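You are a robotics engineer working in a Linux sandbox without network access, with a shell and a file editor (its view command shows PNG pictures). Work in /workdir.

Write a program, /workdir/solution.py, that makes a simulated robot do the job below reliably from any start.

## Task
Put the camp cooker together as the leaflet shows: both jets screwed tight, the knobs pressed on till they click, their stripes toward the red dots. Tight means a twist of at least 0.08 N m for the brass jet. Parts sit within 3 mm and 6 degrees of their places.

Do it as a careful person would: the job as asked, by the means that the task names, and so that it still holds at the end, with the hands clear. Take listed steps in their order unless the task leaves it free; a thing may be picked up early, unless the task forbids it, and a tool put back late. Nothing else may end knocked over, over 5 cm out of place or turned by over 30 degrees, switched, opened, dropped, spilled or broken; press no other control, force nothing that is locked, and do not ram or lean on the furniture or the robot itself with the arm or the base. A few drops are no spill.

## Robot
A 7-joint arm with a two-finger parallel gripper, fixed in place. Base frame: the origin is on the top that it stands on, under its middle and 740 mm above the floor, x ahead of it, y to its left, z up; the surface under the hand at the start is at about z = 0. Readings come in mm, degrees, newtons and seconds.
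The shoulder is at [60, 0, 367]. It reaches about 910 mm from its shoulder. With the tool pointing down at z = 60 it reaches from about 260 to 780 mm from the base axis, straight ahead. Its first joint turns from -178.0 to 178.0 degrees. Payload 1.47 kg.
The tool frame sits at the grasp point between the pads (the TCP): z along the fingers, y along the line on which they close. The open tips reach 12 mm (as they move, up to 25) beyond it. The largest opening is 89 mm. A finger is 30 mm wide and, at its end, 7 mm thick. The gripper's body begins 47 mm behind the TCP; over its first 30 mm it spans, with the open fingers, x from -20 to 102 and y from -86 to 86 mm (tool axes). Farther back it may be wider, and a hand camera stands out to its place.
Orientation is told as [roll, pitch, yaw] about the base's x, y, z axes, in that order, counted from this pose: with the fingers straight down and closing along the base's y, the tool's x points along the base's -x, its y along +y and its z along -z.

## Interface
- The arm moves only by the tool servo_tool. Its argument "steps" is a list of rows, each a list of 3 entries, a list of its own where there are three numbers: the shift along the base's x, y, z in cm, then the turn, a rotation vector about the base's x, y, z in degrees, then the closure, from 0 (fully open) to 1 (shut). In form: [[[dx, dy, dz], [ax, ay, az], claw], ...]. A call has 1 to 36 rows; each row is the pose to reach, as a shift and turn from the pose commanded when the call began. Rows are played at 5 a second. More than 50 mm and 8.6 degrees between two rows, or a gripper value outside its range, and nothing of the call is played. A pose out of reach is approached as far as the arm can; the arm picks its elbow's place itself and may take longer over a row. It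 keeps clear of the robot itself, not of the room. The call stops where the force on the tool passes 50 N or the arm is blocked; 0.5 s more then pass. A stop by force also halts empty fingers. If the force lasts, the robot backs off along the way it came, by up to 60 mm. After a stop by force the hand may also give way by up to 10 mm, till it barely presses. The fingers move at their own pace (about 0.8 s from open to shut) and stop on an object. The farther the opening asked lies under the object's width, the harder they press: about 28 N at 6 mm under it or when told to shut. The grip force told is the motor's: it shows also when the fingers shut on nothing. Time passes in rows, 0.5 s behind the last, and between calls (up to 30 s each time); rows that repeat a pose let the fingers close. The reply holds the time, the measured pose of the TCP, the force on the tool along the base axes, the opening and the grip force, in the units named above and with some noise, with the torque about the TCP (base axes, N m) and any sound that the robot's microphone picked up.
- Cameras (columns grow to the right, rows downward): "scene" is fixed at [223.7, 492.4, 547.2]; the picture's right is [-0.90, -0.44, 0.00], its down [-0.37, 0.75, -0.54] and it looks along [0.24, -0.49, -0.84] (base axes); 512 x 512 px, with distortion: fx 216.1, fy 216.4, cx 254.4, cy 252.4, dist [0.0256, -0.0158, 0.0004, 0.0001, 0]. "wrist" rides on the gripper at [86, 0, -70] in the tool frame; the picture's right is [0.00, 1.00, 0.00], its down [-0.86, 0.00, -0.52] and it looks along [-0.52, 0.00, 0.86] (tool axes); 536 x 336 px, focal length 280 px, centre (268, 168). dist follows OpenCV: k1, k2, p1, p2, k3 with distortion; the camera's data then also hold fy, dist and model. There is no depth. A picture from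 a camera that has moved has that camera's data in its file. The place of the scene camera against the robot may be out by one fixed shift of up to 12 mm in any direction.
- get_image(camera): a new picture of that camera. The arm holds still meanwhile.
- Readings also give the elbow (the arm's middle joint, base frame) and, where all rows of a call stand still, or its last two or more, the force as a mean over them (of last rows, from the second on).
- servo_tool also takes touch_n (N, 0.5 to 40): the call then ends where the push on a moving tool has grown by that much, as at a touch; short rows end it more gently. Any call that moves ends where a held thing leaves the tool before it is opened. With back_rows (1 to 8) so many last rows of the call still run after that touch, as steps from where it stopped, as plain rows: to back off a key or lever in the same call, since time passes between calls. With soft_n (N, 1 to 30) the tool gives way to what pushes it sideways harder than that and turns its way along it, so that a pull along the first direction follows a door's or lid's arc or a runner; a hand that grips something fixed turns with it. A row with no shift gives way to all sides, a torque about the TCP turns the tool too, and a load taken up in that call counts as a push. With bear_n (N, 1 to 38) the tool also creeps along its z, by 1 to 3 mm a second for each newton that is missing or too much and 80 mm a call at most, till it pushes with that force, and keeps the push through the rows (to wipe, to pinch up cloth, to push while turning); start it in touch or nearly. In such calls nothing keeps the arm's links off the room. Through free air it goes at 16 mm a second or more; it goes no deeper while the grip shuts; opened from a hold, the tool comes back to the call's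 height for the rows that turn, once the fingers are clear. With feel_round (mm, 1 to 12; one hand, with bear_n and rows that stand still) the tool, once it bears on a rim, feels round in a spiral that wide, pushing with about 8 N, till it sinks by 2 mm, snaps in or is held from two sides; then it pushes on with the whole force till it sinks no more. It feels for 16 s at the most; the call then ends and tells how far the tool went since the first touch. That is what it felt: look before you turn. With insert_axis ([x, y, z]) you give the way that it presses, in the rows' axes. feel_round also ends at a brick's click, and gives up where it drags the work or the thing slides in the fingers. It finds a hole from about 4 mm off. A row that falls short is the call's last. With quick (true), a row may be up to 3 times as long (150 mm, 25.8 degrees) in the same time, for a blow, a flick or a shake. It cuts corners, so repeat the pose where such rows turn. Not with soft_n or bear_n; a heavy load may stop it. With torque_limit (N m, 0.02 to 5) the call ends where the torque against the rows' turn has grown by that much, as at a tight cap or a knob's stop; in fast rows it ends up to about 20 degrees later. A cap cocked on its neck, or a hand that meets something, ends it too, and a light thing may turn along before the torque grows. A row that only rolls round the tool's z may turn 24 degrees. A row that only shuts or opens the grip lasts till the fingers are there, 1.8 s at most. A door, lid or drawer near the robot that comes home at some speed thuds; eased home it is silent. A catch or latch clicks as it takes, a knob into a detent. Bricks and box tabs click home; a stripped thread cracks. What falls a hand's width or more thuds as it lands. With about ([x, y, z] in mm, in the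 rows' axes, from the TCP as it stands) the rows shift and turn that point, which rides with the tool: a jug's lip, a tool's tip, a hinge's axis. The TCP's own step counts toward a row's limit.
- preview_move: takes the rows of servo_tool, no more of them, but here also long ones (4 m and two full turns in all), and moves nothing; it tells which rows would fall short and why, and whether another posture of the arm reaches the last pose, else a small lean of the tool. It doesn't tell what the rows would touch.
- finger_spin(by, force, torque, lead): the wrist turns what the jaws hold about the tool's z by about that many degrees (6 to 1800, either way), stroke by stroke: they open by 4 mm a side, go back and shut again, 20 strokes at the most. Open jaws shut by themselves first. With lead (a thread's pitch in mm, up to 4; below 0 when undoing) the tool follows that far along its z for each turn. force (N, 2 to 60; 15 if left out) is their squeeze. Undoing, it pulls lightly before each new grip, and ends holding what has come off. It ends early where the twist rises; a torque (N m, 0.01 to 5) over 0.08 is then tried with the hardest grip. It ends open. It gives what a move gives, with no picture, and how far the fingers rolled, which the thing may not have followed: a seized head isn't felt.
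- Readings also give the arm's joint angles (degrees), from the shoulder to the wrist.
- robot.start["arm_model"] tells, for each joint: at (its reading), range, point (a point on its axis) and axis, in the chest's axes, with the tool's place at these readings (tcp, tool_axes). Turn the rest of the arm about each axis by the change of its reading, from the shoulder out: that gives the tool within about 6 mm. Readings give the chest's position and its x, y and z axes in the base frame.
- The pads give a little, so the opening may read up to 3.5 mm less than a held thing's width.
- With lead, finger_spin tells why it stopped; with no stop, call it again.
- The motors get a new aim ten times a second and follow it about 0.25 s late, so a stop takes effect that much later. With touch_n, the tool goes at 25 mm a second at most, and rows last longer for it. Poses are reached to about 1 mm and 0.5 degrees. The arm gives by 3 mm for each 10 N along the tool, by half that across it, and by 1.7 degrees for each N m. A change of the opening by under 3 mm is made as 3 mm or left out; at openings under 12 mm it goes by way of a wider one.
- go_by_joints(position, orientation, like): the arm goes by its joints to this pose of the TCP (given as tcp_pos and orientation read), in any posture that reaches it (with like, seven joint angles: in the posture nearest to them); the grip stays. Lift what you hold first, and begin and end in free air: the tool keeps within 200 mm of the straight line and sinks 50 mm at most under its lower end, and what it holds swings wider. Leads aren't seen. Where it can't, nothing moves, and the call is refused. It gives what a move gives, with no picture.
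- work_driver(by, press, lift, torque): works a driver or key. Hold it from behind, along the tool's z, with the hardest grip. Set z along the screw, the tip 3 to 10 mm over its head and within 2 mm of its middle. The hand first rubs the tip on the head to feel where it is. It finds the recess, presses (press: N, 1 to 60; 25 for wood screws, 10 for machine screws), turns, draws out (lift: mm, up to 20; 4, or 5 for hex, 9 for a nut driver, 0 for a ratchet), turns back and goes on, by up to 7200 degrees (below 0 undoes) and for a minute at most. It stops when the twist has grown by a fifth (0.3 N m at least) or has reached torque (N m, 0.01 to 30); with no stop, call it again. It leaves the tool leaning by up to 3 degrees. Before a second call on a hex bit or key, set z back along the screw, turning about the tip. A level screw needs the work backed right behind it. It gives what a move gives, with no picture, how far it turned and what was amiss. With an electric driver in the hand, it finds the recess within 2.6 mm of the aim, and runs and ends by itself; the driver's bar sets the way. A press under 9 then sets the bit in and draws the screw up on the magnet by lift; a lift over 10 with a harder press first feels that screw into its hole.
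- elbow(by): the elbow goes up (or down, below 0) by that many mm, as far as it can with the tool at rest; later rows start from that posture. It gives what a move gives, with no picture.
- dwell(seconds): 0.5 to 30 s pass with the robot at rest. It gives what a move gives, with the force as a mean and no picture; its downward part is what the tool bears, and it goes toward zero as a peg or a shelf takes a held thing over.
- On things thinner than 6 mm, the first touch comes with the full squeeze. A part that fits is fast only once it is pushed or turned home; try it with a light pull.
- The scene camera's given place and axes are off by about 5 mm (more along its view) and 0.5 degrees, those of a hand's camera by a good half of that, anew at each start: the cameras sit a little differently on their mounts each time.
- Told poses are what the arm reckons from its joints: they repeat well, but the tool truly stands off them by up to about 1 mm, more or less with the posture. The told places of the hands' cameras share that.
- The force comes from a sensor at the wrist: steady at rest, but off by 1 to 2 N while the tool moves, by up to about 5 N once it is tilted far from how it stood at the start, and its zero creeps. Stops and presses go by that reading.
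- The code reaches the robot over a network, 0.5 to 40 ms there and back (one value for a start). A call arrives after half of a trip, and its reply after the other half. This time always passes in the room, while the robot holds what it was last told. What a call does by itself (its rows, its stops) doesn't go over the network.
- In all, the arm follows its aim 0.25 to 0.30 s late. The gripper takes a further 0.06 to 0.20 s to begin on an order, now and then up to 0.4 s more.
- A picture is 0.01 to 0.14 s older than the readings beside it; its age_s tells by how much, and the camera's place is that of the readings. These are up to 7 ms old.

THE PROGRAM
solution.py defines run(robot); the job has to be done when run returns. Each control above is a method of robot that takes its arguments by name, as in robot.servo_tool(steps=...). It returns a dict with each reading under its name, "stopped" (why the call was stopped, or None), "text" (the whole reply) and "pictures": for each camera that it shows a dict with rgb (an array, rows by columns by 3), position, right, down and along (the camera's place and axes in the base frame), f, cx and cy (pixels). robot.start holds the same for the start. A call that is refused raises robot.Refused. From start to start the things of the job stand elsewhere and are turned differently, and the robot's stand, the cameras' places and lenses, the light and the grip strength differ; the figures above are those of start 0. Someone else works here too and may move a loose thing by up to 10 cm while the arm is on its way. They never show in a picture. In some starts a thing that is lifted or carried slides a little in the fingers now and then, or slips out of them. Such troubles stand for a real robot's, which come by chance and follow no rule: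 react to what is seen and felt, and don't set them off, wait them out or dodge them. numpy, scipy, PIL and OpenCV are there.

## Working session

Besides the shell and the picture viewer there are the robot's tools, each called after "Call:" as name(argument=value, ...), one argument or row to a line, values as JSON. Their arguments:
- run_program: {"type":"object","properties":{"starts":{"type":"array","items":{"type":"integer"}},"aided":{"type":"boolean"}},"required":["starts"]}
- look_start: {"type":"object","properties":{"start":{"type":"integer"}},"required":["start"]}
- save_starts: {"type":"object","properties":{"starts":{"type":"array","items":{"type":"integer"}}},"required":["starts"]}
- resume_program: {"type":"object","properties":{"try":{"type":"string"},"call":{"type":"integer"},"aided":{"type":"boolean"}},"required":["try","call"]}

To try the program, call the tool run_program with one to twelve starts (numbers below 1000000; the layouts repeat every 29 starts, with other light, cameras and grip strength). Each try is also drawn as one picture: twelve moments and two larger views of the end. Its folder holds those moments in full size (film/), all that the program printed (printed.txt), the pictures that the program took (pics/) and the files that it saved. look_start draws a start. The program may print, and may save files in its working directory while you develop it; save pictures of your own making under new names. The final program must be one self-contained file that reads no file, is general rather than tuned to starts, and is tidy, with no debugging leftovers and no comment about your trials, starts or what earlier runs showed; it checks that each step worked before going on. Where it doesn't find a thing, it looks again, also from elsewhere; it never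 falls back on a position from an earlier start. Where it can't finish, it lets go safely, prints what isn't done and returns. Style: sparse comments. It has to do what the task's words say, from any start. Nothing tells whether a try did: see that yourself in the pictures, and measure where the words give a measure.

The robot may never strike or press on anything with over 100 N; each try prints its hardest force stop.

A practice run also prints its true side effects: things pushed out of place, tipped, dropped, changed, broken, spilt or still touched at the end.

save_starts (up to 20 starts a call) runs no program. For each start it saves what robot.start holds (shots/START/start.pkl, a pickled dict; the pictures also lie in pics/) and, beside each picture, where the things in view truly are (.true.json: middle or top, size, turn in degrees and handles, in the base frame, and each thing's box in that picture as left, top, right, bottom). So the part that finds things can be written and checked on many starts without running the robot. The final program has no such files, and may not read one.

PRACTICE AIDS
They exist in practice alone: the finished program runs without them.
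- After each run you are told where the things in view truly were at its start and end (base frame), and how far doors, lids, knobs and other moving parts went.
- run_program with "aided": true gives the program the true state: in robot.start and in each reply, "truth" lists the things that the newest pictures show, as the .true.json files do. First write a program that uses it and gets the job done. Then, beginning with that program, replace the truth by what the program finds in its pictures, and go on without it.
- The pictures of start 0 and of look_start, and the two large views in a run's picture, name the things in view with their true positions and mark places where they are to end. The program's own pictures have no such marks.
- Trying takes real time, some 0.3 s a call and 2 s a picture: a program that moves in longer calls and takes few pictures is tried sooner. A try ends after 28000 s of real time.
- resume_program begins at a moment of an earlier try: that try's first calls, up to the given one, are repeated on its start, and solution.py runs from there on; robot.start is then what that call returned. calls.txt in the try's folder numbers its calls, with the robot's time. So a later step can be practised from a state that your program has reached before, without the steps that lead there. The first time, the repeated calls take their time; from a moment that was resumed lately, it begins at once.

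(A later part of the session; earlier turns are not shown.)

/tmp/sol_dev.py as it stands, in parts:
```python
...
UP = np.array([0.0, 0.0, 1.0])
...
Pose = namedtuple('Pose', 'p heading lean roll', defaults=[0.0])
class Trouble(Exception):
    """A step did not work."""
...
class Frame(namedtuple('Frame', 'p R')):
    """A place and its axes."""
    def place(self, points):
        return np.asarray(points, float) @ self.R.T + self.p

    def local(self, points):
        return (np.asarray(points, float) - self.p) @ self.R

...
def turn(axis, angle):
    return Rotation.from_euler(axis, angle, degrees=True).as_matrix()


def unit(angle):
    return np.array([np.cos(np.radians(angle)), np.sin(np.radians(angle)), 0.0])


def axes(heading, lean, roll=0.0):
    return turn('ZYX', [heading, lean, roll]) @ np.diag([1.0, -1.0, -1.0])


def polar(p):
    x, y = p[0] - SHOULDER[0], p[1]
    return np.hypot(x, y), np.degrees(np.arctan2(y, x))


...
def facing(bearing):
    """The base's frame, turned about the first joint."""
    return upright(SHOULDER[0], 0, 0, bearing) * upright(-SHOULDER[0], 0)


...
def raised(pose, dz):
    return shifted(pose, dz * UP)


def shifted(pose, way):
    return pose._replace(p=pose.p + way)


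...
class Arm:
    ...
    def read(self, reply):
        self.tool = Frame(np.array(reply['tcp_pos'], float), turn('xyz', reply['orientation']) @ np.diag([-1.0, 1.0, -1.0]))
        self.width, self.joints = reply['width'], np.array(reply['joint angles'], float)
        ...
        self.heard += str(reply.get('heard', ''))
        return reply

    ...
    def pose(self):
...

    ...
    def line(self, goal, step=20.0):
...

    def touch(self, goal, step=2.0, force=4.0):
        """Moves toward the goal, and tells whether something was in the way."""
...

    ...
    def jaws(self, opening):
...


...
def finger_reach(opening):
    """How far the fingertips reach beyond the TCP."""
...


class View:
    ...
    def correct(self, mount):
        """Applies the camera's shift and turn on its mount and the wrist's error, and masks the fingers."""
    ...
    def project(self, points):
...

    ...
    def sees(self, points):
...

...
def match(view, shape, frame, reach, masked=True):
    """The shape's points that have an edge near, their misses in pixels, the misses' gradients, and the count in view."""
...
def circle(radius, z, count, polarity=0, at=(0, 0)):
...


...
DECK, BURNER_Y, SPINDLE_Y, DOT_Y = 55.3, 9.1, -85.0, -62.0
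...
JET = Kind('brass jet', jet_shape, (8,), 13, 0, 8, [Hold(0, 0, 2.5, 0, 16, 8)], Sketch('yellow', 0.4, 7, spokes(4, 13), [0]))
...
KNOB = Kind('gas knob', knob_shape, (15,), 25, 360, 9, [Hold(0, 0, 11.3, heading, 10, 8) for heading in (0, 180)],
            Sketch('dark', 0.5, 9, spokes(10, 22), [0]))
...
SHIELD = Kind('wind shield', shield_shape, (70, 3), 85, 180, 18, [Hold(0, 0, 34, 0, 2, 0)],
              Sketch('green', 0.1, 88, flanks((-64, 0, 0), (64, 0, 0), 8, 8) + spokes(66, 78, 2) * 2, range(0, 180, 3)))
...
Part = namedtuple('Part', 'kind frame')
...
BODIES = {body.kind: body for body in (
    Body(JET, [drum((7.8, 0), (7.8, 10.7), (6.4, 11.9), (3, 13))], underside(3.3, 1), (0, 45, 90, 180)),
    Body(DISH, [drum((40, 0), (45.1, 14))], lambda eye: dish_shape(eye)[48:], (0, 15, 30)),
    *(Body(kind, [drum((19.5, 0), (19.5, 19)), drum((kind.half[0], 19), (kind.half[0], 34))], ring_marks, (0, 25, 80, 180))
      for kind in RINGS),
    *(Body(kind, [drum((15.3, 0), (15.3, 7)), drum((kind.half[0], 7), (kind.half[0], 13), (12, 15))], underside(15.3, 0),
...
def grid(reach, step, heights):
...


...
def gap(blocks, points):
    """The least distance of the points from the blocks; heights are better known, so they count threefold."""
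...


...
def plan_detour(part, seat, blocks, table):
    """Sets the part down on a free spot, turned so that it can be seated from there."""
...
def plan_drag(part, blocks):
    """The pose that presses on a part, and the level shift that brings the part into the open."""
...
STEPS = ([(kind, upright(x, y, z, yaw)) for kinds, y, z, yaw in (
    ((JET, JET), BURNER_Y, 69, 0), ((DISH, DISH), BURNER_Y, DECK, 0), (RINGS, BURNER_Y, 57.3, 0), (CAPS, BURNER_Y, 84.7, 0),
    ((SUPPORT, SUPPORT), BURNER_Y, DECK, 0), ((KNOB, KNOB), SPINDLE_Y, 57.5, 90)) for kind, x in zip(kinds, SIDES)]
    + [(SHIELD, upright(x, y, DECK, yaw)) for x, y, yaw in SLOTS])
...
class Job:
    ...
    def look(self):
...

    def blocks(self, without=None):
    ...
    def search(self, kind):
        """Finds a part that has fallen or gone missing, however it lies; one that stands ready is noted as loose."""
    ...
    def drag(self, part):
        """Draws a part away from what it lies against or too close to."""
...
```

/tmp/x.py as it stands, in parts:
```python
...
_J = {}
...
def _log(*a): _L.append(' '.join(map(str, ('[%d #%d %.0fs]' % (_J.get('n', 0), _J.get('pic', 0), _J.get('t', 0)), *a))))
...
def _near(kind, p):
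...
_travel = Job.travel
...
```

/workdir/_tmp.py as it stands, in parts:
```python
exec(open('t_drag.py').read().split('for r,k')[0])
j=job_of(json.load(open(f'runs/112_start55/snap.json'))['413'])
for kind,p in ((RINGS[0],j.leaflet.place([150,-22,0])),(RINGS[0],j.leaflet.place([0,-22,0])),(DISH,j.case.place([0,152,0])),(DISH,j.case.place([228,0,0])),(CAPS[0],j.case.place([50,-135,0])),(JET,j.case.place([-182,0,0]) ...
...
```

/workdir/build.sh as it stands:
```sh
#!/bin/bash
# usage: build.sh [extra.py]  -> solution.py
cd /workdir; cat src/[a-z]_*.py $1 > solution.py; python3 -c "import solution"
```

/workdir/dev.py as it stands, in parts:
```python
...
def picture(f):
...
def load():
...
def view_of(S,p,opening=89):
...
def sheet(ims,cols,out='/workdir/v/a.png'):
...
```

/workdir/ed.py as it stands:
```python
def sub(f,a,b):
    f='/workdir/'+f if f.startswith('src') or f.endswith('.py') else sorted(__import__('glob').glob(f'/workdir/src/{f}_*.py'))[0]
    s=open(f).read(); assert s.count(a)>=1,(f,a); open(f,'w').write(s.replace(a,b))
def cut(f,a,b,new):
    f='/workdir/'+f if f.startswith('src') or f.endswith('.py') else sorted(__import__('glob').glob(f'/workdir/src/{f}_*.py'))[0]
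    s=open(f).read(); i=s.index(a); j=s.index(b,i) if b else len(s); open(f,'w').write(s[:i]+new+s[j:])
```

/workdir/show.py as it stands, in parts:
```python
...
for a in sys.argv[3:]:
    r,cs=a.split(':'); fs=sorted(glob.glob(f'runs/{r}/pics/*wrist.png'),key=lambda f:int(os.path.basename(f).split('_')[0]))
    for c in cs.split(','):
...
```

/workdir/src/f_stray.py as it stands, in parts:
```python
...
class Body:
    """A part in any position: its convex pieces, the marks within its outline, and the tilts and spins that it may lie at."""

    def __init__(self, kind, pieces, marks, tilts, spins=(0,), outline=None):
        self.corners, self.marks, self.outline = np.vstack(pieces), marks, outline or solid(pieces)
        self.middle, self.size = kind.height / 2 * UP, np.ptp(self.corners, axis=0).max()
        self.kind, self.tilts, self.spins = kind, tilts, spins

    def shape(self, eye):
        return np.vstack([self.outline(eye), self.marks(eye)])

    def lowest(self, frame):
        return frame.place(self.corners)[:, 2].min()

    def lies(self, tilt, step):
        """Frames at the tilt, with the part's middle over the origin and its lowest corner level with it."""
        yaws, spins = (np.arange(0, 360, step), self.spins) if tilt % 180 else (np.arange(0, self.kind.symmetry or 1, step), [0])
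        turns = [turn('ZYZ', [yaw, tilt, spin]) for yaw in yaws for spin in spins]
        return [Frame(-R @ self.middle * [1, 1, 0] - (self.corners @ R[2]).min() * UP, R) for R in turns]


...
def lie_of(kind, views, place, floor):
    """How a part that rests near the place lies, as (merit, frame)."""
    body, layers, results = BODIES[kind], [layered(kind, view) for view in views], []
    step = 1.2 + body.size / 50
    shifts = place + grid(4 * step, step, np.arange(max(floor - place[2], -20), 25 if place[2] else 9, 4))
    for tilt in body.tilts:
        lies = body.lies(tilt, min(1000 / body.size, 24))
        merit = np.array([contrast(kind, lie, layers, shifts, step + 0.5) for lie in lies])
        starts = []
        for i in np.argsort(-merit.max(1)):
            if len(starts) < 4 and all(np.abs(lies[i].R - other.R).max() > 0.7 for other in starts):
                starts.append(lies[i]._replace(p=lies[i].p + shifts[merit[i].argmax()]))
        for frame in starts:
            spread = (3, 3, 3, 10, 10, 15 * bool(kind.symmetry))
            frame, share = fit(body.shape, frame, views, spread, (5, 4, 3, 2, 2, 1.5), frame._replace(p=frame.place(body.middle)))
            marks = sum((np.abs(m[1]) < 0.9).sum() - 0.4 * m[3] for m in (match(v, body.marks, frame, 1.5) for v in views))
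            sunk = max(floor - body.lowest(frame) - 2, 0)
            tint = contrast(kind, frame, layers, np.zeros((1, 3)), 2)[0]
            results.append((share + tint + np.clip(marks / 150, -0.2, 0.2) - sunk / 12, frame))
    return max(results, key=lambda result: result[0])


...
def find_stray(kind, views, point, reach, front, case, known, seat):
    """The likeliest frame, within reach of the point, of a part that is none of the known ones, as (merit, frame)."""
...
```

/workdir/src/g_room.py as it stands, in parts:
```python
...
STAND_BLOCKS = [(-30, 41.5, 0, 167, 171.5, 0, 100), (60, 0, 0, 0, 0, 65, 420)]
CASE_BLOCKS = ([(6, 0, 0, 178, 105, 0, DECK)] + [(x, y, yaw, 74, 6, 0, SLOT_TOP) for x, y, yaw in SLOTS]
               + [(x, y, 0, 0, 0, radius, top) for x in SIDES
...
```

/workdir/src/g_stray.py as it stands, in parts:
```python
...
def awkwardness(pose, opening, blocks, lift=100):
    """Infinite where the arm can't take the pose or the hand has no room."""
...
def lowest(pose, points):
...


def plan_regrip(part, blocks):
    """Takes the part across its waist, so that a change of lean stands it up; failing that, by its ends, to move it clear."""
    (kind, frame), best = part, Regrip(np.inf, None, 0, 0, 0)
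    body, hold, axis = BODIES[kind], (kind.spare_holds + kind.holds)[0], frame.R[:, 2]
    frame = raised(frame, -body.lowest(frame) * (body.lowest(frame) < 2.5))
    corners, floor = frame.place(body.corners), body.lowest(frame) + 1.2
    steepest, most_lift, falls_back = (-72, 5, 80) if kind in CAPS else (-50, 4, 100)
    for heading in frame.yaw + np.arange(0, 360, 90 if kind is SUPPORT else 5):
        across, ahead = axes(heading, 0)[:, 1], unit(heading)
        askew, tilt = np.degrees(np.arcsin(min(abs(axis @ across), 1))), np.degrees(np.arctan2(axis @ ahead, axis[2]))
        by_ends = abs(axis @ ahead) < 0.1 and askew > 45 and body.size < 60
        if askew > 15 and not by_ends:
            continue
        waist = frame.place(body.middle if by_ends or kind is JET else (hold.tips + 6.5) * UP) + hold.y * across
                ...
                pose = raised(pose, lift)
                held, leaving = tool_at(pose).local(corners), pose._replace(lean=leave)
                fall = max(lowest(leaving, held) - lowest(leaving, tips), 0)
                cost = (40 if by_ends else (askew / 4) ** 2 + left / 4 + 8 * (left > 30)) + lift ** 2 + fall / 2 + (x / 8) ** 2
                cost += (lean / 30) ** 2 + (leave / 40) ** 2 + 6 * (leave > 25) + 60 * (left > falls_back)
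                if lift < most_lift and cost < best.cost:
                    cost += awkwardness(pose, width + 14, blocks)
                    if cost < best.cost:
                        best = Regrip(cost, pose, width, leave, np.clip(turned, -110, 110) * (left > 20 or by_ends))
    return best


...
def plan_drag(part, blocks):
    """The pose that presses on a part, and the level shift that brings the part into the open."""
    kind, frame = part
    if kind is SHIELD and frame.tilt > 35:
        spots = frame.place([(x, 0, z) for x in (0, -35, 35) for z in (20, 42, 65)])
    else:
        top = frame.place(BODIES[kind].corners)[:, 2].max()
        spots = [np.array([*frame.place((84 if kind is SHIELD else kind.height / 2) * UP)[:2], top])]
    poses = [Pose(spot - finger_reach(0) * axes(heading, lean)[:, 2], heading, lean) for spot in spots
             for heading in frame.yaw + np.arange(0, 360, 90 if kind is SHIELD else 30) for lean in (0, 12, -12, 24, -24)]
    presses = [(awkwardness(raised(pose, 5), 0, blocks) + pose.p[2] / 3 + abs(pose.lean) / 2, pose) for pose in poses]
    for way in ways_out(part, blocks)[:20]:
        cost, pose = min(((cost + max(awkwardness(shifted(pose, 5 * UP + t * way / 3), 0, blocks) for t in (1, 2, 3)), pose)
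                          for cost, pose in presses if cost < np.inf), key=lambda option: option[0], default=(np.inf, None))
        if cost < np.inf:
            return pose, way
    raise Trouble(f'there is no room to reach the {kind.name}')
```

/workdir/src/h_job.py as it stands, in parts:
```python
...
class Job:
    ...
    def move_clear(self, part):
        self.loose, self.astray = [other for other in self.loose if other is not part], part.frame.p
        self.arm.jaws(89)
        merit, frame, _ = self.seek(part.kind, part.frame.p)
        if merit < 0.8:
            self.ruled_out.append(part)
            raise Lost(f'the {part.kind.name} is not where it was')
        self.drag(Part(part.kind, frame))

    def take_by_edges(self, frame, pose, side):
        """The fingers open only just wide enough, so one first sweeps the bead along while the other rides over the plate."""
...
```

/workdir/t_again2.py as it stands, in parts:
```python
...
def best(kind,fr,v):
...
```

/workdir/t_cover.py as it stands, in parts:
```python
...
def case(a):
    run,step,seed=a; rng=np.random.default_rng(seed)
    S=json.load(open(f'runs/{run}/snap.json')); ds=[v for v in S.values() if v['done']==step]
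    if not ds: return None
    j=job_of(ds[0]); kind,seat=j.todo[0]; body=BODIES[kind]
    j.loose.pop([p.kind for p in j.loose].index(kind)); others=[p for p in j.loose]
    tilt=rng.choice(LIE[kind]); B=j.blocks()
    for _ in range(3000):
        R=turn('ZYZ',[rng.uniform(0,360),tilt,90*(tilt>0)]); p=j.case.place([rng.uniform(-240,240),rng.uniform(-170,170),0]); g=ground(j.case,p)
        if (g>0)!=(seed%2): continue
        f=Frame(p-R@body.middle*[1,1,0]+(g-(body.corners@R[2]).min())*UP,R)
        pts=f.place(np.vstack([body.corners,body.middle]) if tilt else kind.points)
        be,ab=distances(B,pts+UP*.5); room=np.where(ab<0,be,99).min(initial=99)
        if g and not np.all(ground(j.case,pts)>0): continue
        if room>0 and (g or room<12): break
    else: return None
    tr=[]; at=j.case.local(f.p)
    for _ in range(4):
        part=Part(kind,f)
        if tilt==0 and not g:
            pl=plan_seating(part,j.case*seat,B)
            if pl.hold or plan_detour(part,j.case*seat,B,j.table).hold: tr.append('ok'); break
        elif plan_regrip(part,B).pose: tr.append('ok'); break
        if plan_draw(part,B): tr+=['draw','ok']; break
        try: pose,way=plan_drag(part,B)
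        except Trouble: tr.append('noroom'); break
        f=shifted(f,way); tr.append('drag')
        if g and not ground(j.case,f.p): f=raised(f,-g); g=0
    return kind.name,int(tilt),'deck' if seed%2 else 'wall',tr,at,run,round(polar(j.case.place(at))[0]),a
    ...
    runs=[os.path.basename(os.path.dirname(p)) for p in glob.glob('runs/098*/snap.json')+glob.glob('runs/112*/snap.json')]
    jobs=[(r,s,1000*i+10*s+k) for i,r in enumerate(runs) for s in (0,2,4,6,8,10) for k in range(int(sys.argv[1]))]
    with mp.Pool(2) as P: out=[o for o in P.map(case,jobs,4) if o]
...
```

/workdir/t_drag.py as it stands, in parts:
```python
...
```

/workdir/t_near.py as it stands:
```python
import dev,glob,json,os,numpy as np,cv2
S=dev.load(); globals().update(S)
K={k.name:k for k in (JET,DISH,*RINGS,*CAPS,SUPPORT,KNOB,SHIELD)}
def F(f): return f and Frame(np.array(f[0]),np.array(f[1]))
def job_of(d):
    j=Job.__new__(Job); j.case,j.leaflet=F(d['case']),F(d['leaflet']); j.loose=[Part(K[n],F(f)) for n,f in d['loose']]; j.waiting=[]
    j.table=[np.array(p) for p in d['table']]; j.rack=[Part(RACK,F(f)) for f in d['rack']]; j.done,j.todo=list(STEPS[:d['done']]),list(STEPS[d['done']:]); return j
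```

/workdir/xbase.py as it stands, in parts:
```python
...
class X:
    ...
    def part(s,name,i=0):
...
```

```bash
cd /workdir && sed -i "1s/.*/_n=__name__; exec(open('t_near.py').read()); __name__=_n/" t_cover.py && (OMP_NUM_THREADS=1 OPENBLAS_NUM_THREADS=1 timeout 560 python3 t_cover.py 4 2>&1 | tail -40)
```

```text
('brass jet', 0, 'deck') 14 drag 1 fail 0 []
('brass jet', 0, 'wall') 9 drag 2 fail 4 [(17, -149, 99), (-184, -62, 338), (-126, -166, 194), (-65, 121, 465)]
('brass jet', 90, 'deck') 10 drag 2 fail 0 []
('brass jet', 90, 'wall') 15 drag 2 fail 8 [(192, 34, 289), (153, -127, 151), (74, -125, 124), (197, 98, 364), (-121, -114, 152)]
('drip dish', 0, 'deck') 24 drag 0 fail 0 []
('drip dish', 0, 'wall') 24 drag 0 fail 0 []
('gas knob', 0, 'deck') 13 drag 0 fail 0 []
('gas knob', 0, 'wall') 13 drag 7 fail 2 [(-188, 10, 477), (93, -168, 93)]
('gas knob', 125, 'deck') 11 drag 0 fail 0 []
('gas knob', 125, 'wall') 11 drag 0 fail 2 [(-97, -122, 186), (81, -130, 106)]
('large burner cap', 0, 'deck') 24 drag 0 fail 0 []
('large burner cap', 0, 'wall') 24 drag 1 fail 2 [(82, -144, 118), (52, -137, 109)]
('large burner ring', 0, 'deck') 11 drag 0 fail 0 []
('large burner ring', 0, 'wall') 11 drag 1 fail 0 []
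('large burner ring', 80, 'deck') 13 drag 0 fail 0 []
('large burner ring', 80, 'wall') 13 drag 0 fail 0 []
('pan support', 0, 'deck') 4 drag 0 fail 0 []
('pan support', 0, 'wall') 24 drag 0 fail 0 []
```

```bash
cd /workdir; ./py <<'E'
exec(open('t_near.py').read())
r='112_start55'; d=json.load(open(f'runs/{r}/snap.json'))['413']; j=job_of(d)
c=[]
for f in sorted(glob.glob(f'runs/{r}/pics/*wrist.png')):
    n=int(os.path.basename(f)[:3])
    if n>413: continue
    p=json.load(open(f[:-4]+'.json')); e=j.case.local(p['position'])
    v=None
    if e[0]>200:
        v=dev.view_of(S,dev.picture(f)); v.correct(np.array(d['mount']))
        if v.sees(j.case.place([[185,y,20] for y in (-90,0,90)])).all(): c.append((np.linalg.norm(e-[180,0,30]),n,v))
c.sort(key=lambda a:a[0]); ims=[]
for _,n,v in c[:2]:
    im=cv2.resize(np.clip(v.rgb,0,255).astype(np.uint8)[:,:,::-1],None,fx=3,fy=3,interpolation=cv2.INTER_CUBIC).copy()
    P=lambda q:tuple(((v.project(j.case.place(q))+.5)*3).astype(int).tolist())
    for y in range(-100,101,25):
        cv2.circle(im,P([172,y,0]),2,(0,0,255),-1); cv2.circle(im,P([172,y,55]),2,(255,0,255),-1); cv2.circle(im,P([186,y,28]),2,(255,0,0),-1); cv2.putText(im,str(y),P([200,y,28]),0,.4,(255,0,0),1)
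    x,y=P([175,0,25]); im=cv2.copyMakeBorder(im,300,300,300,300,0); ims.append(im[y+20:y+580,x+20:x+580])
cv2.imwrite('v/a.png',np.hstack(ims))
E
```

```text
(no output)
```

View /workdir/v/a.png

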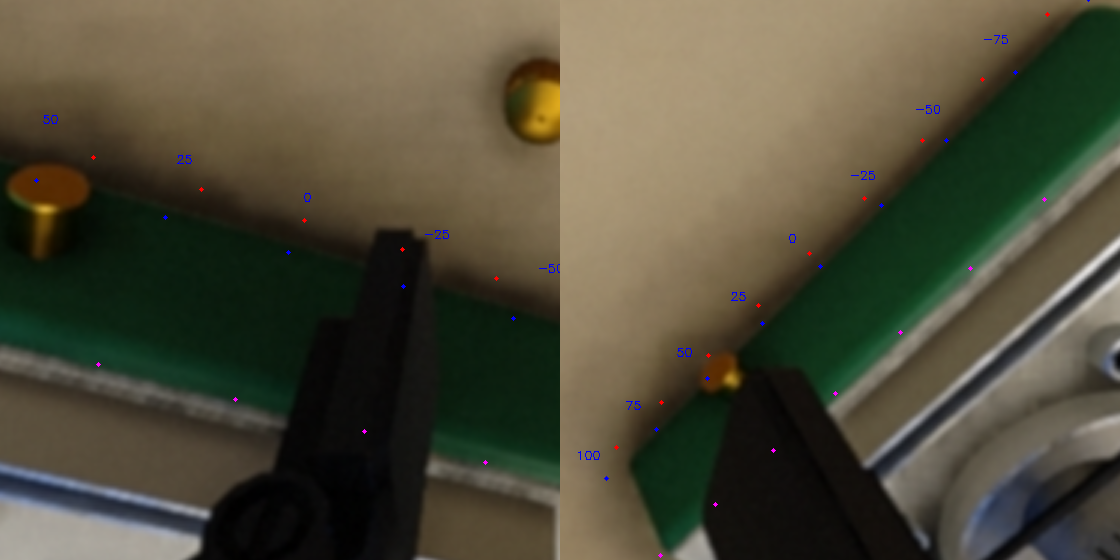

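```bash
cd /workdir && ./py <<'E'
from ed import *
sub('src/g_room.py',"""CASE_BLOCKS = ([(6, 0, 0, 178, 105, 0, DECK)] + [(x, y, yaw""","""CASE_BLOCKS = ([(0, 0, 0, 172, 105, 0, DECK), (178, 48, 0, 8, 10, 0, 38)] + [(x, y, yaw""")
sub('src/g_stray.py',"def plan_regrip(part, blocks):","def plan_regrip(part, blocks, tips_up=1.2):")
sub('src/g_stray.py',"body.lowest(frame) + 1.2","body.lowest(frame) + tips_up")
sub('src/g_stray.py',"""(left > 20 or by_ends))
    return best
""","""(left > 20 or by_ends))
    return best if best.pose or tips_up > 4 else plan_regrip(part, blocks, 4.8)
""")
sub('src/g_stray.py',"""    poses = [Pose(spot - finger_reach(0) * axes(heading, lean)[:, 2], heading, lean) for spot in spots
             for heading in frame.yaw + np.arange(0, 360, 90 if kind is SHIELD else 30) for lean in (0, 12, -12, 24, -24)]
    presses = [(awkwardness(raised(pose, 5), 0, blocks) + pose.p[2] / 3 + abs(pose.lean) / 2, pose) for pose in poses]
""","""    poses = [(abs(x), Pose(spot - axes(heading, lean) @ [x, 0, finger_reach(0)], heading, lean))
             for spot in spots for heading in frame.yaw + np.arange(0, 360, 90 if kind is SHIELD else 15)
             for lean, x in ((0, 0), (0, 11), (0, -11), (12, 0), (-12, 0), (24, 0), (-24, 0), (12, 13), (-12, -13))]
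    presses = [(aside + awkwardness(raised(pose, 5), 0, blocks) + pose.p[2] / 3 + abs(pose.lean) / 2, pose) for aside, pose in poses]
""")
sub('h',"""        self.drag(Part(part.kind, frame))

    def take_by_edges""","""        (self.drag if part.kind is SHIELD else self.stand_up)(Part(part.kind, frame))

    def take_by_edges""")
sub('t_cover.py',"        elif plan_regrip(part,B).pose","        if plan_regrip(part,B).pose")
sub('t_cover.py',"if (g>0)!=(seed%2): continue","if (g>0)!=(seed%2) or polar(p)[0]<200: continue")
sub('t_cover.py',"for s in (0,2,4,6,8,10) for k in range(int(sys.argv[1]))]","for s in (0,6,10) for k in range(0,int(sys.argv[1]),2)]")
sub('t_cover.py',"1000*i+10*s+k","10000*i+100*s+k")
E
./build.sh; OMP_NUM_THREADS=1 OPENBLAS_NUM_THREADS=1 timeout 570 python3 t_cover.py 12 2>&1 | tail
```

```text
(no output)
```

```bash
cd /workdir; pkill -f t_cover; ./py <<'E'
exec(open('t_drag.py').read().split('for r,k')[0])
j=job_of(json.load(open(f'runs/112_start55/snap.json'))['413']); j.done=[]; B=j.blocks()
for kind,p,tilt,yaw in ((JET,(-184,-62),0,0),(JET,(-65,121),0,0),(JET,(184,-20),90,45),(JET,(184,-20),90,90),(JET,(181,-20),90,0),(KNOB,(-188,10),0,0)):
    body=BODIES[kind]; R=turn('ZYZ',[yaw+j.case.yaw,tilt,0]); f=Frame(j.case.place([*p,0])-R@body.middle*[1,1,0]-(body.corners@R[2]).min()*UP,R); part=Part(kind,f)
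    t=time.time(); r=plan_regrip(part,B); print(kind.name,p,tilt,yaw,'regrip',round(r.cost,1),'%.1fs'%(time.time()-t),end=' ')
    t=time.time()
    try: pose,way=plan_drag(part,B); print(way@j.case.R,pose.lean,end=' ')
    except Trouble as e: print('no drag',end=' ')
    print('%.1fs'%(time.time()-t),end=' '); t=time.time()
    if not tilt: plan_detour(part,j.case*STEPS[0 if kind is JET else 10][1],B,j.table); print('detour %.1fs'%(time.time()-t),end='')
    print()
E
```

```text
brass jet (-184, -62) 0 0 regrip 6.2 1.6s [-46.  39.  -0.] 0 0.3s detour 19.6s
brass jet (-65, 121) 0 0 regrip 3.0 2.5s [49. 34.  0.] 0 0.6s detour 23.7s
brass jet (184, -20) 90 45 regrip inf 0.8s [ 64. 102.   0.] 0 0.3s 
brass jet (184, -20) 90 90 regrip 45.9 0.7s [ 59. 104.  -0.] 0 0.3s 
brass jet (181, -20) 90 0 regrip 35.3 0.7s [ 57. 106.  -0.] 0 0.3s 
gas knob (-188, 10) 0 0 regrip 1.8 2.3s [-49.  34.  -0.] 0 0.5s detour 5.3s
```

```bash
cd /workdir && sed -i 's/ or plan_detour(part,j.case\*seat,B,j.table).hold//' t_cover.py && OMP_NUM_THREADS=1 OPENBLAS_NUM_THREADS=1 timeout 400 python3 t_cover.py 8 2>&1 | tail; cat xstash.py; cat reg.sh
```

```text
('brass jet', 0, 'wall') 26 drag 4 fail 1 [(-158, 128, 464)]
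('brass jet', 90, 'wall') 22 drag 9 fail 1 [(-214, -94, 449)]
('gas knob', 0, 'wall') 19 drag 0 fail 0 []
('gas knob', 125, 'wall') 29 drag 6 fail 0 []
('large burner cap', 0, 'wall') 48 drag 2 fail 0 []

def _stash(job, kind, xy):
    arm, size = job.arm, BODIES[kind].size
    part = [p for p in job.loose if p.kind is kind][0]
    draw = plan_draw(Part(kind, upright(*xy)), job.blocks(part))
    if not draw: return print('no stash', kind.name)
    inner, outer = draw
    hold = Hold(0, 0, 3, 0, size, 6)
    cost, spin = best_spin(kind, hold, part.frame, inner.lean, job.blocks(part), 10)
    if cost > 60: return print('no take', kind.name)
    pose = grasp_pose(hold, part.frame, spin, inner.lean)
    arm.claw = 1 - (size + 14) / 89; job.travel(raised(pose, 50)); arm.touch(pose, 3); arm.jaws(0); arm.line(raised(pose, 70))
    job.travel(raised(outer, 60)); arm.line(raised(outer, 1)); arm.touch(raised(inner, 0.5), 3); arm.jaws(size + 14); arm.line(outer); arm.follow(rise(arm.pose, 130))
    job.look(); print('stashed', kind.name, _near(kind, inner.p))
_survey0 = Job.survey
def _first(job):
    Job.survey = _survey0; _survey0(job)
    for kind, xy in zip((JET, RINGS[0]) if int(job.robot.start['tcp_pos'][0]) % 2 else (KNOB, CAPS[1]), ((30, -127), (110, -126))): _stash(job, kind, xy)
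Job.survey = _first
#!/bin/bash
cd /workdir; (cat dbg.py verdict.py; echo "_J['lines']=10")>/tmp/x.py; ./build.sh /tmp/x.py
```

```bash
cd /workdir && cat > xwall.py <<'E'

STEPS[2:2] = [STEPS.pop(10), STEPS.pop(10)]
_J['until'] = 4; _J['lines'] = 0
_WALL = {0: (0, 0), 1: (60, 32), 2: (0, 0), 3: (60, 42)}
_travel3 = Job.travel
def _wall(job, goal):
    k = len(job.done)
    if not job.load or k not in _WALL: return _travel3(job, goal)
    (roll, z), arm, kind = _WALL.pop(k), job.arm, job.load.kind
    opts = [((172, y), 0) for y in (-60, -20, 15)] + [((x, 103), 90) for x in (-120, -40, 40, 120)] + [((-172, y), 180) for y in (-40, 40)]
    ends = [(job.case.place([*p, 0]), job.case.yaw + a) for p, a in opts]
    ends = [(p, h) for p, h in ends if gap(job.blocks(), grid(30, 15, [0]) + p + 55 * unit(h)) > 8 and polar(p + 10 * unit(h))[0] > 250 and awkwardness(Pose(p + 70 * unit(h) + 28 * UP, h, 0.0), 0, job.blocks()) < 99]
    if not ends: _log('TROUBLE no wall'); return _travel3(job, goal)
    p, h = ends[(k + int(job.case.p[0])) % len(ends)]; out = unit(h); spot = p + 50 * out
    over = Pose(spot + 130 * UP, h, 0.0); _travel(job, over)
    if roll:
        roll *= -1 if (axes(h, 0, roll)[:, 2] @ unit(polar(spot)[1])) > 0 else 1
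        arm.line(over._replace(roll=roll)); arm.touch(Pose(spot + z * UP, h, 0.0, roll), 5)
    else: arm.touch(Pose(spot + 20 * UP, h, 0.0), 4)
    arm.jaws(arm.width + 20); job.load = None; arm.line(raised(arm.pose, 60)); arm.line(over); job.look()
    at, tilt = _near(kind, spot)[0]; at = at * [1, 1, 0]
    arm.claw = 1.0; arm.line(Pose(at + 38 * out + 80 * UP, h, 0.0)); arm.touch(Pose(at + 38 * out + 27 * UP, h, 0.0), 5)
    arm.touch(shifted(arm.pose, -((arm.pose.p - p) @ out - 15 - 2 * kind.half[0] - 1.5) * out), 1.5, 2); arm.line(shifted(arm.pose, 4 * out)); arm.line(over)
    job.astray = p + 10 * out
    raise Trouble('drill drop wall %s %s %s' % (kind.name, tilt, job.case.local(p)))
Job.travel = _wall
E
(cat dbg.py drill2.py xwall.py) > /tmp/x.py && ./build.sh /tmp/x.py
```

```text
(no output)
```

Call:
run_program(
  starts=[55,53,51],
  aided=true,
)

```text
start 55: the program ran to its end; ended at 1082 s after 465 calls; force stops 0; side effects: none; picture: runs/114_start55/film.png
truly, at the start (base frame, mm): cooker case middle [305.0, 35.0, 39.0], turned -92.0 degrees; drip dish middle [79.0, 433.0, 7.0], turned 100.0 degrees; large burner ring middle [599.0, -296.0, 17.0], turned -106.0 degrees; large burner cap middle [173.0, -252.0, 8.0], turned -113.0 degrees; pan support middle [116.0, 288.0, 31.0], turned 173.0 degrees; drip dish middle [459.0, -207.0, 7.0], turned -91.0 degrees; small burner ring middle [286.0, -322.0, 17.0], turned 61.0 degrees; small burner cap middle [200.0, -339.0, 8.0], turned -11.0 degrees; pan support middle [442.0, -398.0, 31.0], turned 2.0 degrees; wind shield middle [387.0, 388.0, 49.0], turned -107.0 degrees; wind shield middle [427.0, 375.0, 49.0], turned -107.0 degrees; wind shield middle [468.0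, 363.0, 49.0], turned -107.0 degrees; wind shield middle [508.0, 350.0, 49.0], turned -107.0 degrees; brass jet middle [260.0, -184.0, 7.0], turned -126.0 degrees; gas knob middle [205.0, -423.0, 13.0], turned -52.0 degrees; brass jet middle [436.0, -304.0, 7.0], turned -56.0 degrees
truly, at the end (base frame, mm): cooker case middle [308.0, 35.0, 39.0], turned -93.0 degrees; drip dish middle [79.0, 433.0, 7.0], turned 100.0 degrees; large burner ring middle [599.0, -296.0, 17.0], turned -106.0 degrees; large burner cap middle [173.0, -252.0, 8.0], turned -113.0 degrees; pan support middle [116.0, 288.0, 31.0], turned 173.0 degrees; drip dish middle [459.0, -207.0, 7.0], turned -91.0 degrees; small burner ring middle [286.0, -322.0, 17.0], turned 61.0 degrees; small burner cap middle [200.0, -339.0, 8.0], turned -11.0 degrees; pan support middle [442.0, -398.0, 31.0], turned 2.0 degrees; wind shield middle [388.0, 388.0, 49.0], turned -107.0 degrees; wind shield middle [427.0, 375.0, 49.0], turned -107.0 degrees; wind shield middle [468.0, 363.0, 49.0], turned -107.0 degrees; wind shield middle [508.0, 350.0, 49.0], turned -107.0 degrees; brass jet middle [316.0, -38.0, 76.0], turned -84.0 degrees; gas knob middle [222.0, -33.0, 70.0], turned -93.0 degrees; gas knob middle [231.0, 127.0, 70.0], turned -93.0 degrees
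Trying again: drill drop wall brass jet 0 [-172.  -40.    0.]
Trying again: drill drop wall brass jet 0 [172. -20.   0.]
Trying again: drill drop wall gas knob 0 [172. -20.  -0.]
Trying again: drill drop wall gas knob 0 [-172.  -40.   -0.]

END 1081.6 todo []

start 53: the program ran to its end; ended at 2025 s after 853 calls; force stops 0; side effects: none; picture: runs/114_start53/film.png
truly, at the start (base frame, mm): cooker case middle [175.0, 301.0, 39.0], turned -43.0 degrees; drip dish middle [-253.0, 417.0, 7.0], turned -132.0 degrees; large burner ring middle [597.0, 333.0, 17.0], turned -40.0 degrees; large burner cap middle [429.0, -17.0, 8.0], turned 39.0 degrees; pan support middle [-122.0, 473.0, 31.0], turned 18.0 degrees; drip dish middle [403.0, 156.0, 7.0], turned 27.0 degrees; small burner ring middle [574.0, 21.0, 17.0], turned -39.0 degrees; small burner cap middle [431.0, -155.0, 8.0], turned 76.0 degrees; pan support middle [514.0, 275.0, 31.0], turned 27.0 degrees; wind shield middle [-7.0, 577.0, 49.0], turned -19.0 degrees; wind shield middle [7.0, 617.0, 49.0], turned -19.0 degrees; wind shield middle [21.0, 656.0, 49.0], turned -19.0 degrees; wind shield middle [34.0, 696.0, 49.0], turned -19.0 degrees; gas knob middle [356.0, 61.0, 13.0], turned -91.0 degrees; gas knob middle [597.0, 201.0, 13.0], turned -18.0 degrees; cooker leaflet middle [348.0, 519.0, 133.0], turned -49.0 degrees
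truly, at the end (base frame, mm): cooker case middle [175.0, 300.0, 39.0], turned -43.0 degrees; drip dish middle [-253.0, 417.0, 7.0], turned -132.0 degrees; large burner ring middle [608.0, 248.0, 27.0], turned -11.0 degrees; large burner cap middle [429.0, -17.0, 8.0], turned 39.0 degrees; pan support middle [-125.0, 474.0, 31.0], turned 18.0 degrees; drip dish middle [403.0, 156.0, 7.0], turned 27.0 degrees; small burner ring middle [574.0, 21.0, 17.0], turned -39.0 degrees; small burner cap middle [431.0, -155.0, 8.0], turned 76.0 degrees; pan support middle [514.0, 275.0, 31.0], turned 27.0 degrees; wind shield middle [-7.0, 578.0, 49.0], turned -19.0 degrees; wind shield middle [7.0, 618.0, 49.0], turned -19.0 degrees; wind shield middle [20.0, 657.0, 49.0], turned -19.0 degrees; wind shield middle [34.0, 697.0, 49.0], turned -19.0 degrees; brass jet middle [236.0, 259.0, 76.0], turned 31.0 degrees; gas knob middle [172.0, 191.0, 70.0], turned -43.0 degrees; brass jet middle [119.0, 369.0, 76.0], turned -159.0 degrees
Trying again: drill drop wall brass jet 0 [-172.  -40.    0.]
Trying again: drill drop wall brass jet 180 [-172.   40.   -0.]
Trying again: drill drop wall gas knob 0 [-172.  -40.    0.]
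Trying again: drill drop wall gas knob 0 [-172.   40.   -0.]
Trying again: no gas knob was found
Trying again: no gas knob was found

END 2025.0 todo []

start 51: the program ran to its end; ended at 1134 s after 502 calls; force stops 1, the hardest at 67 N; side effects: none; picture: runs/114_start51/film.png
truly, at the start (base frame, mm): cooker case middle [303.0, 101.0, 39.0], turned -91.0 degrees; drip dish middle [34.0, 481.0, 7.0], turned 95.0 degrees; large burner ring middle [211.0, -236.0, 17.0], turned 104.0 degrees; large burner cap middle [61.0, -356.0, 8.0], turned -17.0 degrees; pan support middle [104.0, 295.0, 31.0], turned -66.0 degrees; drip dish middle [352.0, -154.0, 7.0], turned -105.0 degrees; small burner ring middle [324.0, -262.0, 17.0], turned 158.0 degrees; small burner cap middle [239.0, -153.0, 8.0], turned -156.0 degrees; pan support middle [518.0, -384.0, 31.0], turned 107.0 degrees; wind shield middle [309.0, 459.0, 49.0], turned -99.0 degrees; wind shield middle [350.0, 452.0, 49.0], turned -99.0 degrees; wind shield middle [391.0, 445.0, 49.0], turned -99.0 degrees; wind shield middle [433.0, 439.0, 49.0], turned -99.0 degrees; brass jet middle [105.0, -422.0, 7.0], turned 65.0 degrees; gas knob middle [453.0, -147.0, 13.0], turned -143.0 degrees; brass jet middle [303.0, -337.0, 7.0], turned 6.0 degrees
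truly, at the end (base frame, mm): cooker case middle [300.0, 115.0, 39.0], turned -94.0 degrees; drip dish middle [34.0, 481.0, 7.0], turned 95.0 degrees; large burner ring middle [173.0, -195.0, 17.0], turned 104.0 degrees; large burner cap middle [61.0, -356.0, 8.0], turned -17.0 degrees; pan support middle [104.0, 295.0, 31.0], turned -66.0 degrees; drip dish middle [352.0, -154.0, 7.0], turned -105.0 degrees; small burner ring middle [324.0, -262.0, 17.0], turned 158.0 degrees; small burner cap middle [239.0, -153.0, 8.0], turned -156.0 degrees; pan support middle [518.0, -384.0, 31.0], turned 107.0 degrees; wind shield middle [309.0, 454.0, 49.0], turned -99.0 degrees; wind shield middle [351.0, 453.0, 49.0], turned -99.0 degrees; wind shield middle [392.0, 445.0, 49.0], turned -99.0 degrees; wind shield middle [433.0, 439.0, 49.0], turned -99.0 degrees; gas knob middle [225.0, 208.0, 70.0], turned -94.0 degrees; gas knob middle [214.0, 48.0, 70.0], turned -94.0 degrees; cooker leaflet middle [612.0, 94.0, 133.0], turned -93.0 degrees
Trying again: drill drop wall brass jet 0 [-172.  -40.    0.]
Trying again: drill drop wall brass jet 180 [-172.  -40.    0.]
Trying again: drill drop wall gas knob 0 [-172.  -40.    0.]
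Trying again: drill drop wall gas knob 0 [-172.  -40.    0.]

END 1134.2 todo []
```

```bash
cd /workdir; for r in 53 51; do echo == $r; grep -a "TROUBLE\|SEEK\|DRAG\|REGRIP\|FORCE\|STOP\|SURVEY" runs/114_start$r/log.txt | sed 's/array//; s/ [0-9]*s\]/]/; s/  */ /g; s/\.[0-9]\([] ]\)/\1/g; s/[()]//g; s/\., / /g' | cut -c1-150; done
```

```text
== 53
[82 #24] SURVEY 16 of 16 [172 307 0. ] -43 [ 1 -0 -3 0 0 -0 0. -0. 0] [274 455 0. ]
[117 #27] TROUBLE drill drop wall brass jet 0 [-172. -40. 0.]
[133 #31] SEEK brass jet 1.60 [ 11 403 7] tilt 3 [[ 11 403 7.], 0]
[199 #36] NO PLAN TROUBLE brass jet [ 11 403 0. ]
[211 #40] SEEK brass jet 1.72 [ 11 403 7] tilt 2 [[ 11 403 7.], 0]
[211 #40] REGRIP cost 12 [ 4. 409 26] tw 42 0 -> 2.3641904048553624 0
[229 #41] TROUBLE drill drop wall brass jet 180 [-172. 40. -0.]
[244 #45] SEEK brass jet 1.84 [ 61 454 6] tilt 178 [[ 62 455 7.], 180]
[244 #45] REGRIP cost 127 [ 54 461 26] tw -136 0 -> -50 0
[272 #49] SEEK brass jet 1.97 [535 135 7. ] tilt 89 [[536 136 8.], 87]
[272 #49] REGRIP cost 16 [537 136 30] tw -4 35 -> -50 -0
[299 #53] SEEK brass jet 1.89 [541 139. 6] tilt 3 [[542 139 7.], 0]
[364 #59] TROUBLE drill drop wall gas knob 0 [-172. -40. 0.]
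[382 #63] SEEK gas knob 1.42 [ 7 408 13. ] tilt 1 [[ 7 408 13.], 0]
[424 #69] TROUBLE drill drop wall gas knob 0 [-172. 40. -0.]
[439 #73] SEEK gas knob 0.94 [ 36 432. 11] tilt 124 [[ 32 433 13.], 0]
[487 #87] SEEK gas knob 1.30 [597 331 27] tilt 169 [[ 55 300 70.], 0]
[487 #87] REGRIP cost inf
[487 #87] REGRIP cost inf
[487 #87] DRAG
[487 #87] DRAG plan [597 331 66] 2 0 [ 17 -118 0. ]
[529 #95] SEEK gas knob 0.56 [441 -1 14] tilt 90 [[ 55 300 70.], 0]
[598 #113] SEEK gas knob 0.71 [242 261 68] tilt 5 [[ 55 300 70.], 0]
[598 #113] TROUBLE no gas knob was found
[636 #121] SEEK gas knob 0.42 [434 7 13] tilt 93 [[ 55 300 70.], 0]
[698 #139] SEEK gas knob 0.77 [-15 642 15] tilt 86 [[ 32 433 13.], 0]
[698 #139] TROUBLE no gas knob was found
[738 #147] SEEK gas knob 0.58 [441 -1 13] tilt 86 [[ 55 300 70.], 0]
[797 #165] SEEK gas knob 1.58 [ 32 433. 13] tilt 1 [[ 32 433 13.], 0]
[797 #165] NO PLAN TROUBLE gas knob [ 32 432 0. ]
[807 #169] SEEK gas knob 1.55 [ 32. 433 13] tilt 1 [[ 32 433 13.], 0]
[807 #169] REGRIP cost 2 [ 23 440 27] tw 44 5 -> 5.2070248480130585 0
[832 #173] SEEK gas knob 2.06 [567 145 13] tilt 1 [[567 146 13.], 0]
== 51
[55 #14] SURVEY 16 of 16 [305 108 0. ] -90 [ 3 -0 6 0 0 -0 0 -0 0] [514. 100. 0.]
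[91 #17] TROUBLE drill drop wall brass jet 0 [-172. -40. 0.]
[110 #21] SEEK brass jet 1.92 [268 330 5] tilt 1 [[269 331 7.], 0]
[176 #27] TROUBLE drill drop wall brass jet 180 [-172. -40. 0.]
[197 #31] SEEK brass jet 2.06 [239 291 5] tilt 176 [[241 292 7.], 180]
[197 #31] REGRIP cost 122 [239 301 26] tw -149 0 -> -50 0
[227 #35] SEEK brass jet 2.14 [ 534 -253 5. ] tilt 179 [[ 535 -254 7.], 180]
[227 #35] REGRIP cost 52 [ 536 -254 30] tw -12 35 -> -50 0
[256 #39] SEEK brass jet 1.84 [ 518 -242 6] tilt 1 [[ 518 -243 7.], 0]
[331 #45] TROUBLE drill drop wall gas knob 0 [-172. -40. 0.]
[350 #49] SEEK gas knob 1.31 [268 297 11] tilt 11 [[268 299 13.], 0]
[350 #49] REGRIP cost 5 [268 307 29] tw 36 0 -> 8.48531739536087 0
[374 #53] SEEK gas knob 2.03 [165 424 12] tilt 1 [[166 425 13.], 0]
[428 #59] STOP FORCE 1, the hardest at 67 N servo_tool stopped in row 3: the force on the tool passed its limit at 67 N the [220.7, 225.6, 79] [45.7, 
[428 #59] STOP servo_tool stopped in row 3: the force on the tool passed its limit at 67 N the readings are from after the stop; the commanded pose is
[431 #59] TROUBLE drill drop wall gas knob 0 [-172. -40. 0.]
[462 #67] SEEK gas knob 1.98 [218 348 12] tilt 0 [[225 207 70.], 0]
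```

```bash
cd /workdir && cat > t_seek.py <<'E'
_n=__name__; exec(open('t_near.py').read()); __name__=_n
import re,sys,multiprocessing as mp
np.set_printoptions(precision=0,suppress=True)
def one(a):
    run,n,name,line=a
    SS=json.load(open(f'runs/{run}/snap.json')); d=SS[str(max(int(k) for k in SS if int(k)<=n))]; j=job_of(d); j.front=facing(d.get('front',0)); kind=K[name]
    fs=sorted(glob.glob(f'runs/{run}/pics/*wrist.png'),key=lambda f:int(os.path.basename(f).split('_')[0]))
    k=int(re.search(r'#(\d+)',line).group(1)); views=[dev.view_of(S,dev.picture(f)) for f in fs[k-3:k+1]]
    for v in views: v.correct(np.array(d['mount']))
    m=re.search(r'array\(\[(.*?)\]\), (\d+)',line)
    if not m: return
    true=np.array([float(x) for x in m.group(1).split(',')])
    mine=[p for p in j.loose if p.kind is kind]
    known=j.loose+j.rack+[Part(k,j.case*s) for k,s in j.done]; seat=[s for k,s in j.todo if k is kind][0]
    merit,f=find_stray(kind,views,true+[10,10,0],210,j.front,j.case,known,j.case*seat)
    old=re.search(r' ([\d.]+) \[(.*?)\] tilt (\d+)',line)
    if f is None or not old: return
    return (run,n,name[-6:],float(old.group(1)),round(np.linalg.norm(np.array(old.group(2).split(),float)-true)),int(old.group(3)),'true',int(m.group(2)),int(true[2]),'now',round(merit,2),round(np.linalg.norm(f.place(BODIES[kind].middle)-true)),round(f.tilt))
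def seeks(run):
    for l in open(f'runs/{run}/log.txt'):
        m=re.match(r'\[(\d+) .*SEEK ([a-z ]+) [\d.]+ \[',l)
        if m: yield run,int(m.group(1)),m.group(2),l
if __name__=='__main__':
    jobs=[]
    for a in sys.argv[1:]:
        r,_,ns=a.partition(':'); jobs+=[s for s in seeks(r) if not ns or str(s[1]) in ns.split(',')]
    with mp.Pool(2) as P:
        for o in P.imap(one,jobs): o and print(*o,flush=True)
E
export OMP_NUM_THREADS=1 OPENBLAS_NUM_THREADS=1; A="112_start53:523,542,570 114_start53:439 114_start51:350"; time python3 t_seek.py $A; ./py <<'E'
from ed import *
sub('src/f_stray.py',"""            sunk = max(floor - body.lowest(frame) - 2, 0)
""","""            sunk, afloat = max(floor - body.lowest(frame) - 2, 0), np.clip(body.lowest(frame) - 6, 0, 10) * (place[2] == 0)
""")
sub('src/f_stray.py',"- sunk / 12, frame))","- sunk / 12 - afloat / 25, frame))")
E
python3 t_seek.py $A
```

```text
112_start53 523 shield 1.52 1 62 true 113 19 now 1.55 1 63
112_start53 542 shield 1.28 35 68 true 89 2 now 1.39 36 69
112_start53 570 shield 1.34 35 67 true 89 2 now 1.7 105 2
114_start53 439 s knob 0.94 5 124 true 0 13 now 1.84 146 1
114_start51 350 s knob 1.31 2 11 true 0 13 now 1.24 1 3
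112_start53 523 shield 1.52 1 62 true 113 19 now 1.55 1 63
112_start53 542 shield 1.28 35 68 true 89 2 now 1.31 100 0
112_start53 570 shield 1.34 35 67 true 89 2 now 1.7 105 2
114_start53 439 s knob 0.94 5 124 true 0 13 now 1.84 146 1
114_start51 350 s knob 1.31 2 11 true 0 13 now 1.24 1 3
real	0m51.477s
user	1m30.544s
sys	0m2.862s
```

```bash
cd /workdir && sed -n '/^def overlay/,$p' dev.py | head -24; ./py <<'E'
exec(open('t_near.py').read())
np.set_printoptions(precision=0,suppress=True)
run='112_start53'; d=json.load(open(f'runs/{run}/snap.json'))['486']; j=job_of(d); j.front=facing(d['front'])
fs=sorted(glob.glob(f'runs/{run}/pics/*wrist.png'),key=lambda f:int(os.path.basename(f).split('_')[0])); k=114
views=[dev.view_of(S,dev.picture(f)) for f in fs[k-3:k+1]]
for v in views: v.correct(np.array(d['mount']))
known=j.loose+j.rack+[Part(k,j.case*s) for k,s in j.done]
m,f=find_stray(SHIELD,views,np.array([282,421,2.]),210,j.front,j.case,known,j.case*j.todo[0][1]); print(m,j.case.local(f.p),f.yaw-j.case.yaw)
ims=[]
for v in views:
    im=np.clip(v.rgb,0,255).astype(np.uint8)[:,:,::-1].copy(); cv2.polylines(im,[v.project(f.place([(-70,0,0),(70,0,0),(70,0,85),(-70,0,85)])).astype(np.int32)],True,(0,0,255)); ims.append(im)
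dev.sheet(ims,2)
E
```

```text
def overlay(S,v,items,k=4,box=None,size=None,gamma=.7):
    im=(255*(np.clip(v.rgb[:,:,::-1],0,255)/255)**gamma).astype(np.uint8); im[v.free==0]=im[v.free==0]*.7+[60,0,0]
    U=[v.project(S['moved'](sh(fr.local(v.camera.p)),fr)[:,:3]) for sh,fr in items]
    if box is None:
        A=np.vstack(U); lo=np.clip(A.min(0)-8,0,[500,300]); hi=np.clip(A.max(0)+8,lo+20,[536,336]); box=(int(lo[0]),int(lo[1]),int(hi[0]),int(hi[1]))
    x0,y0,x1,y1=box
    if size: k=size/max(x1-x0,y1-y0)
    im=cv2.resize(im[y0:y1,x0:x1],None,fx=k,fy=k,interpolation=cv2.INTER_CUBIC)
    for u in np.vstack(U) if U else []:
        if np.abs(u).max()<2000: cv2.circle(im,(int(((u[0]-x0+.5)*k-.5)*8),int(((u[1]-y0+.5)*k-.5)*8)),9,(0,0,255),-1,cv2.LINE_AA,3)
    return im
def sheet(ims,cols,out='/workdir/v/a.png'):
    h=max(i.shape[0] for i in ims); w=max(i.shape[1] for i in ims); M=np.zeros(((len(ims)+cols-1)//cols*h,cols*w,3),np.uint8)
    for k,i in enumerate(ims): M[k//cols*h:k//cols*h+i.shape[0],k%cols*w:k%cols*w+i.shape[1]]=i
    cv2.imwrite(out,M)
def shot_truth(s):
    T={}
    for f in glob.glob(f'/workdir/shots/{s}/pics/*.true.json'):
        j=json.load(open(f)); j=[v for v in j.values() if isinstance(v,list) and v and isinstance(v[0],dict)][0]
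        for t in j: T[t['name'],tuple(t['centre'])]=t
    return list(T.values())
1.6993620920182047 [ 86. 102.   6.] 180.10839039185544
```

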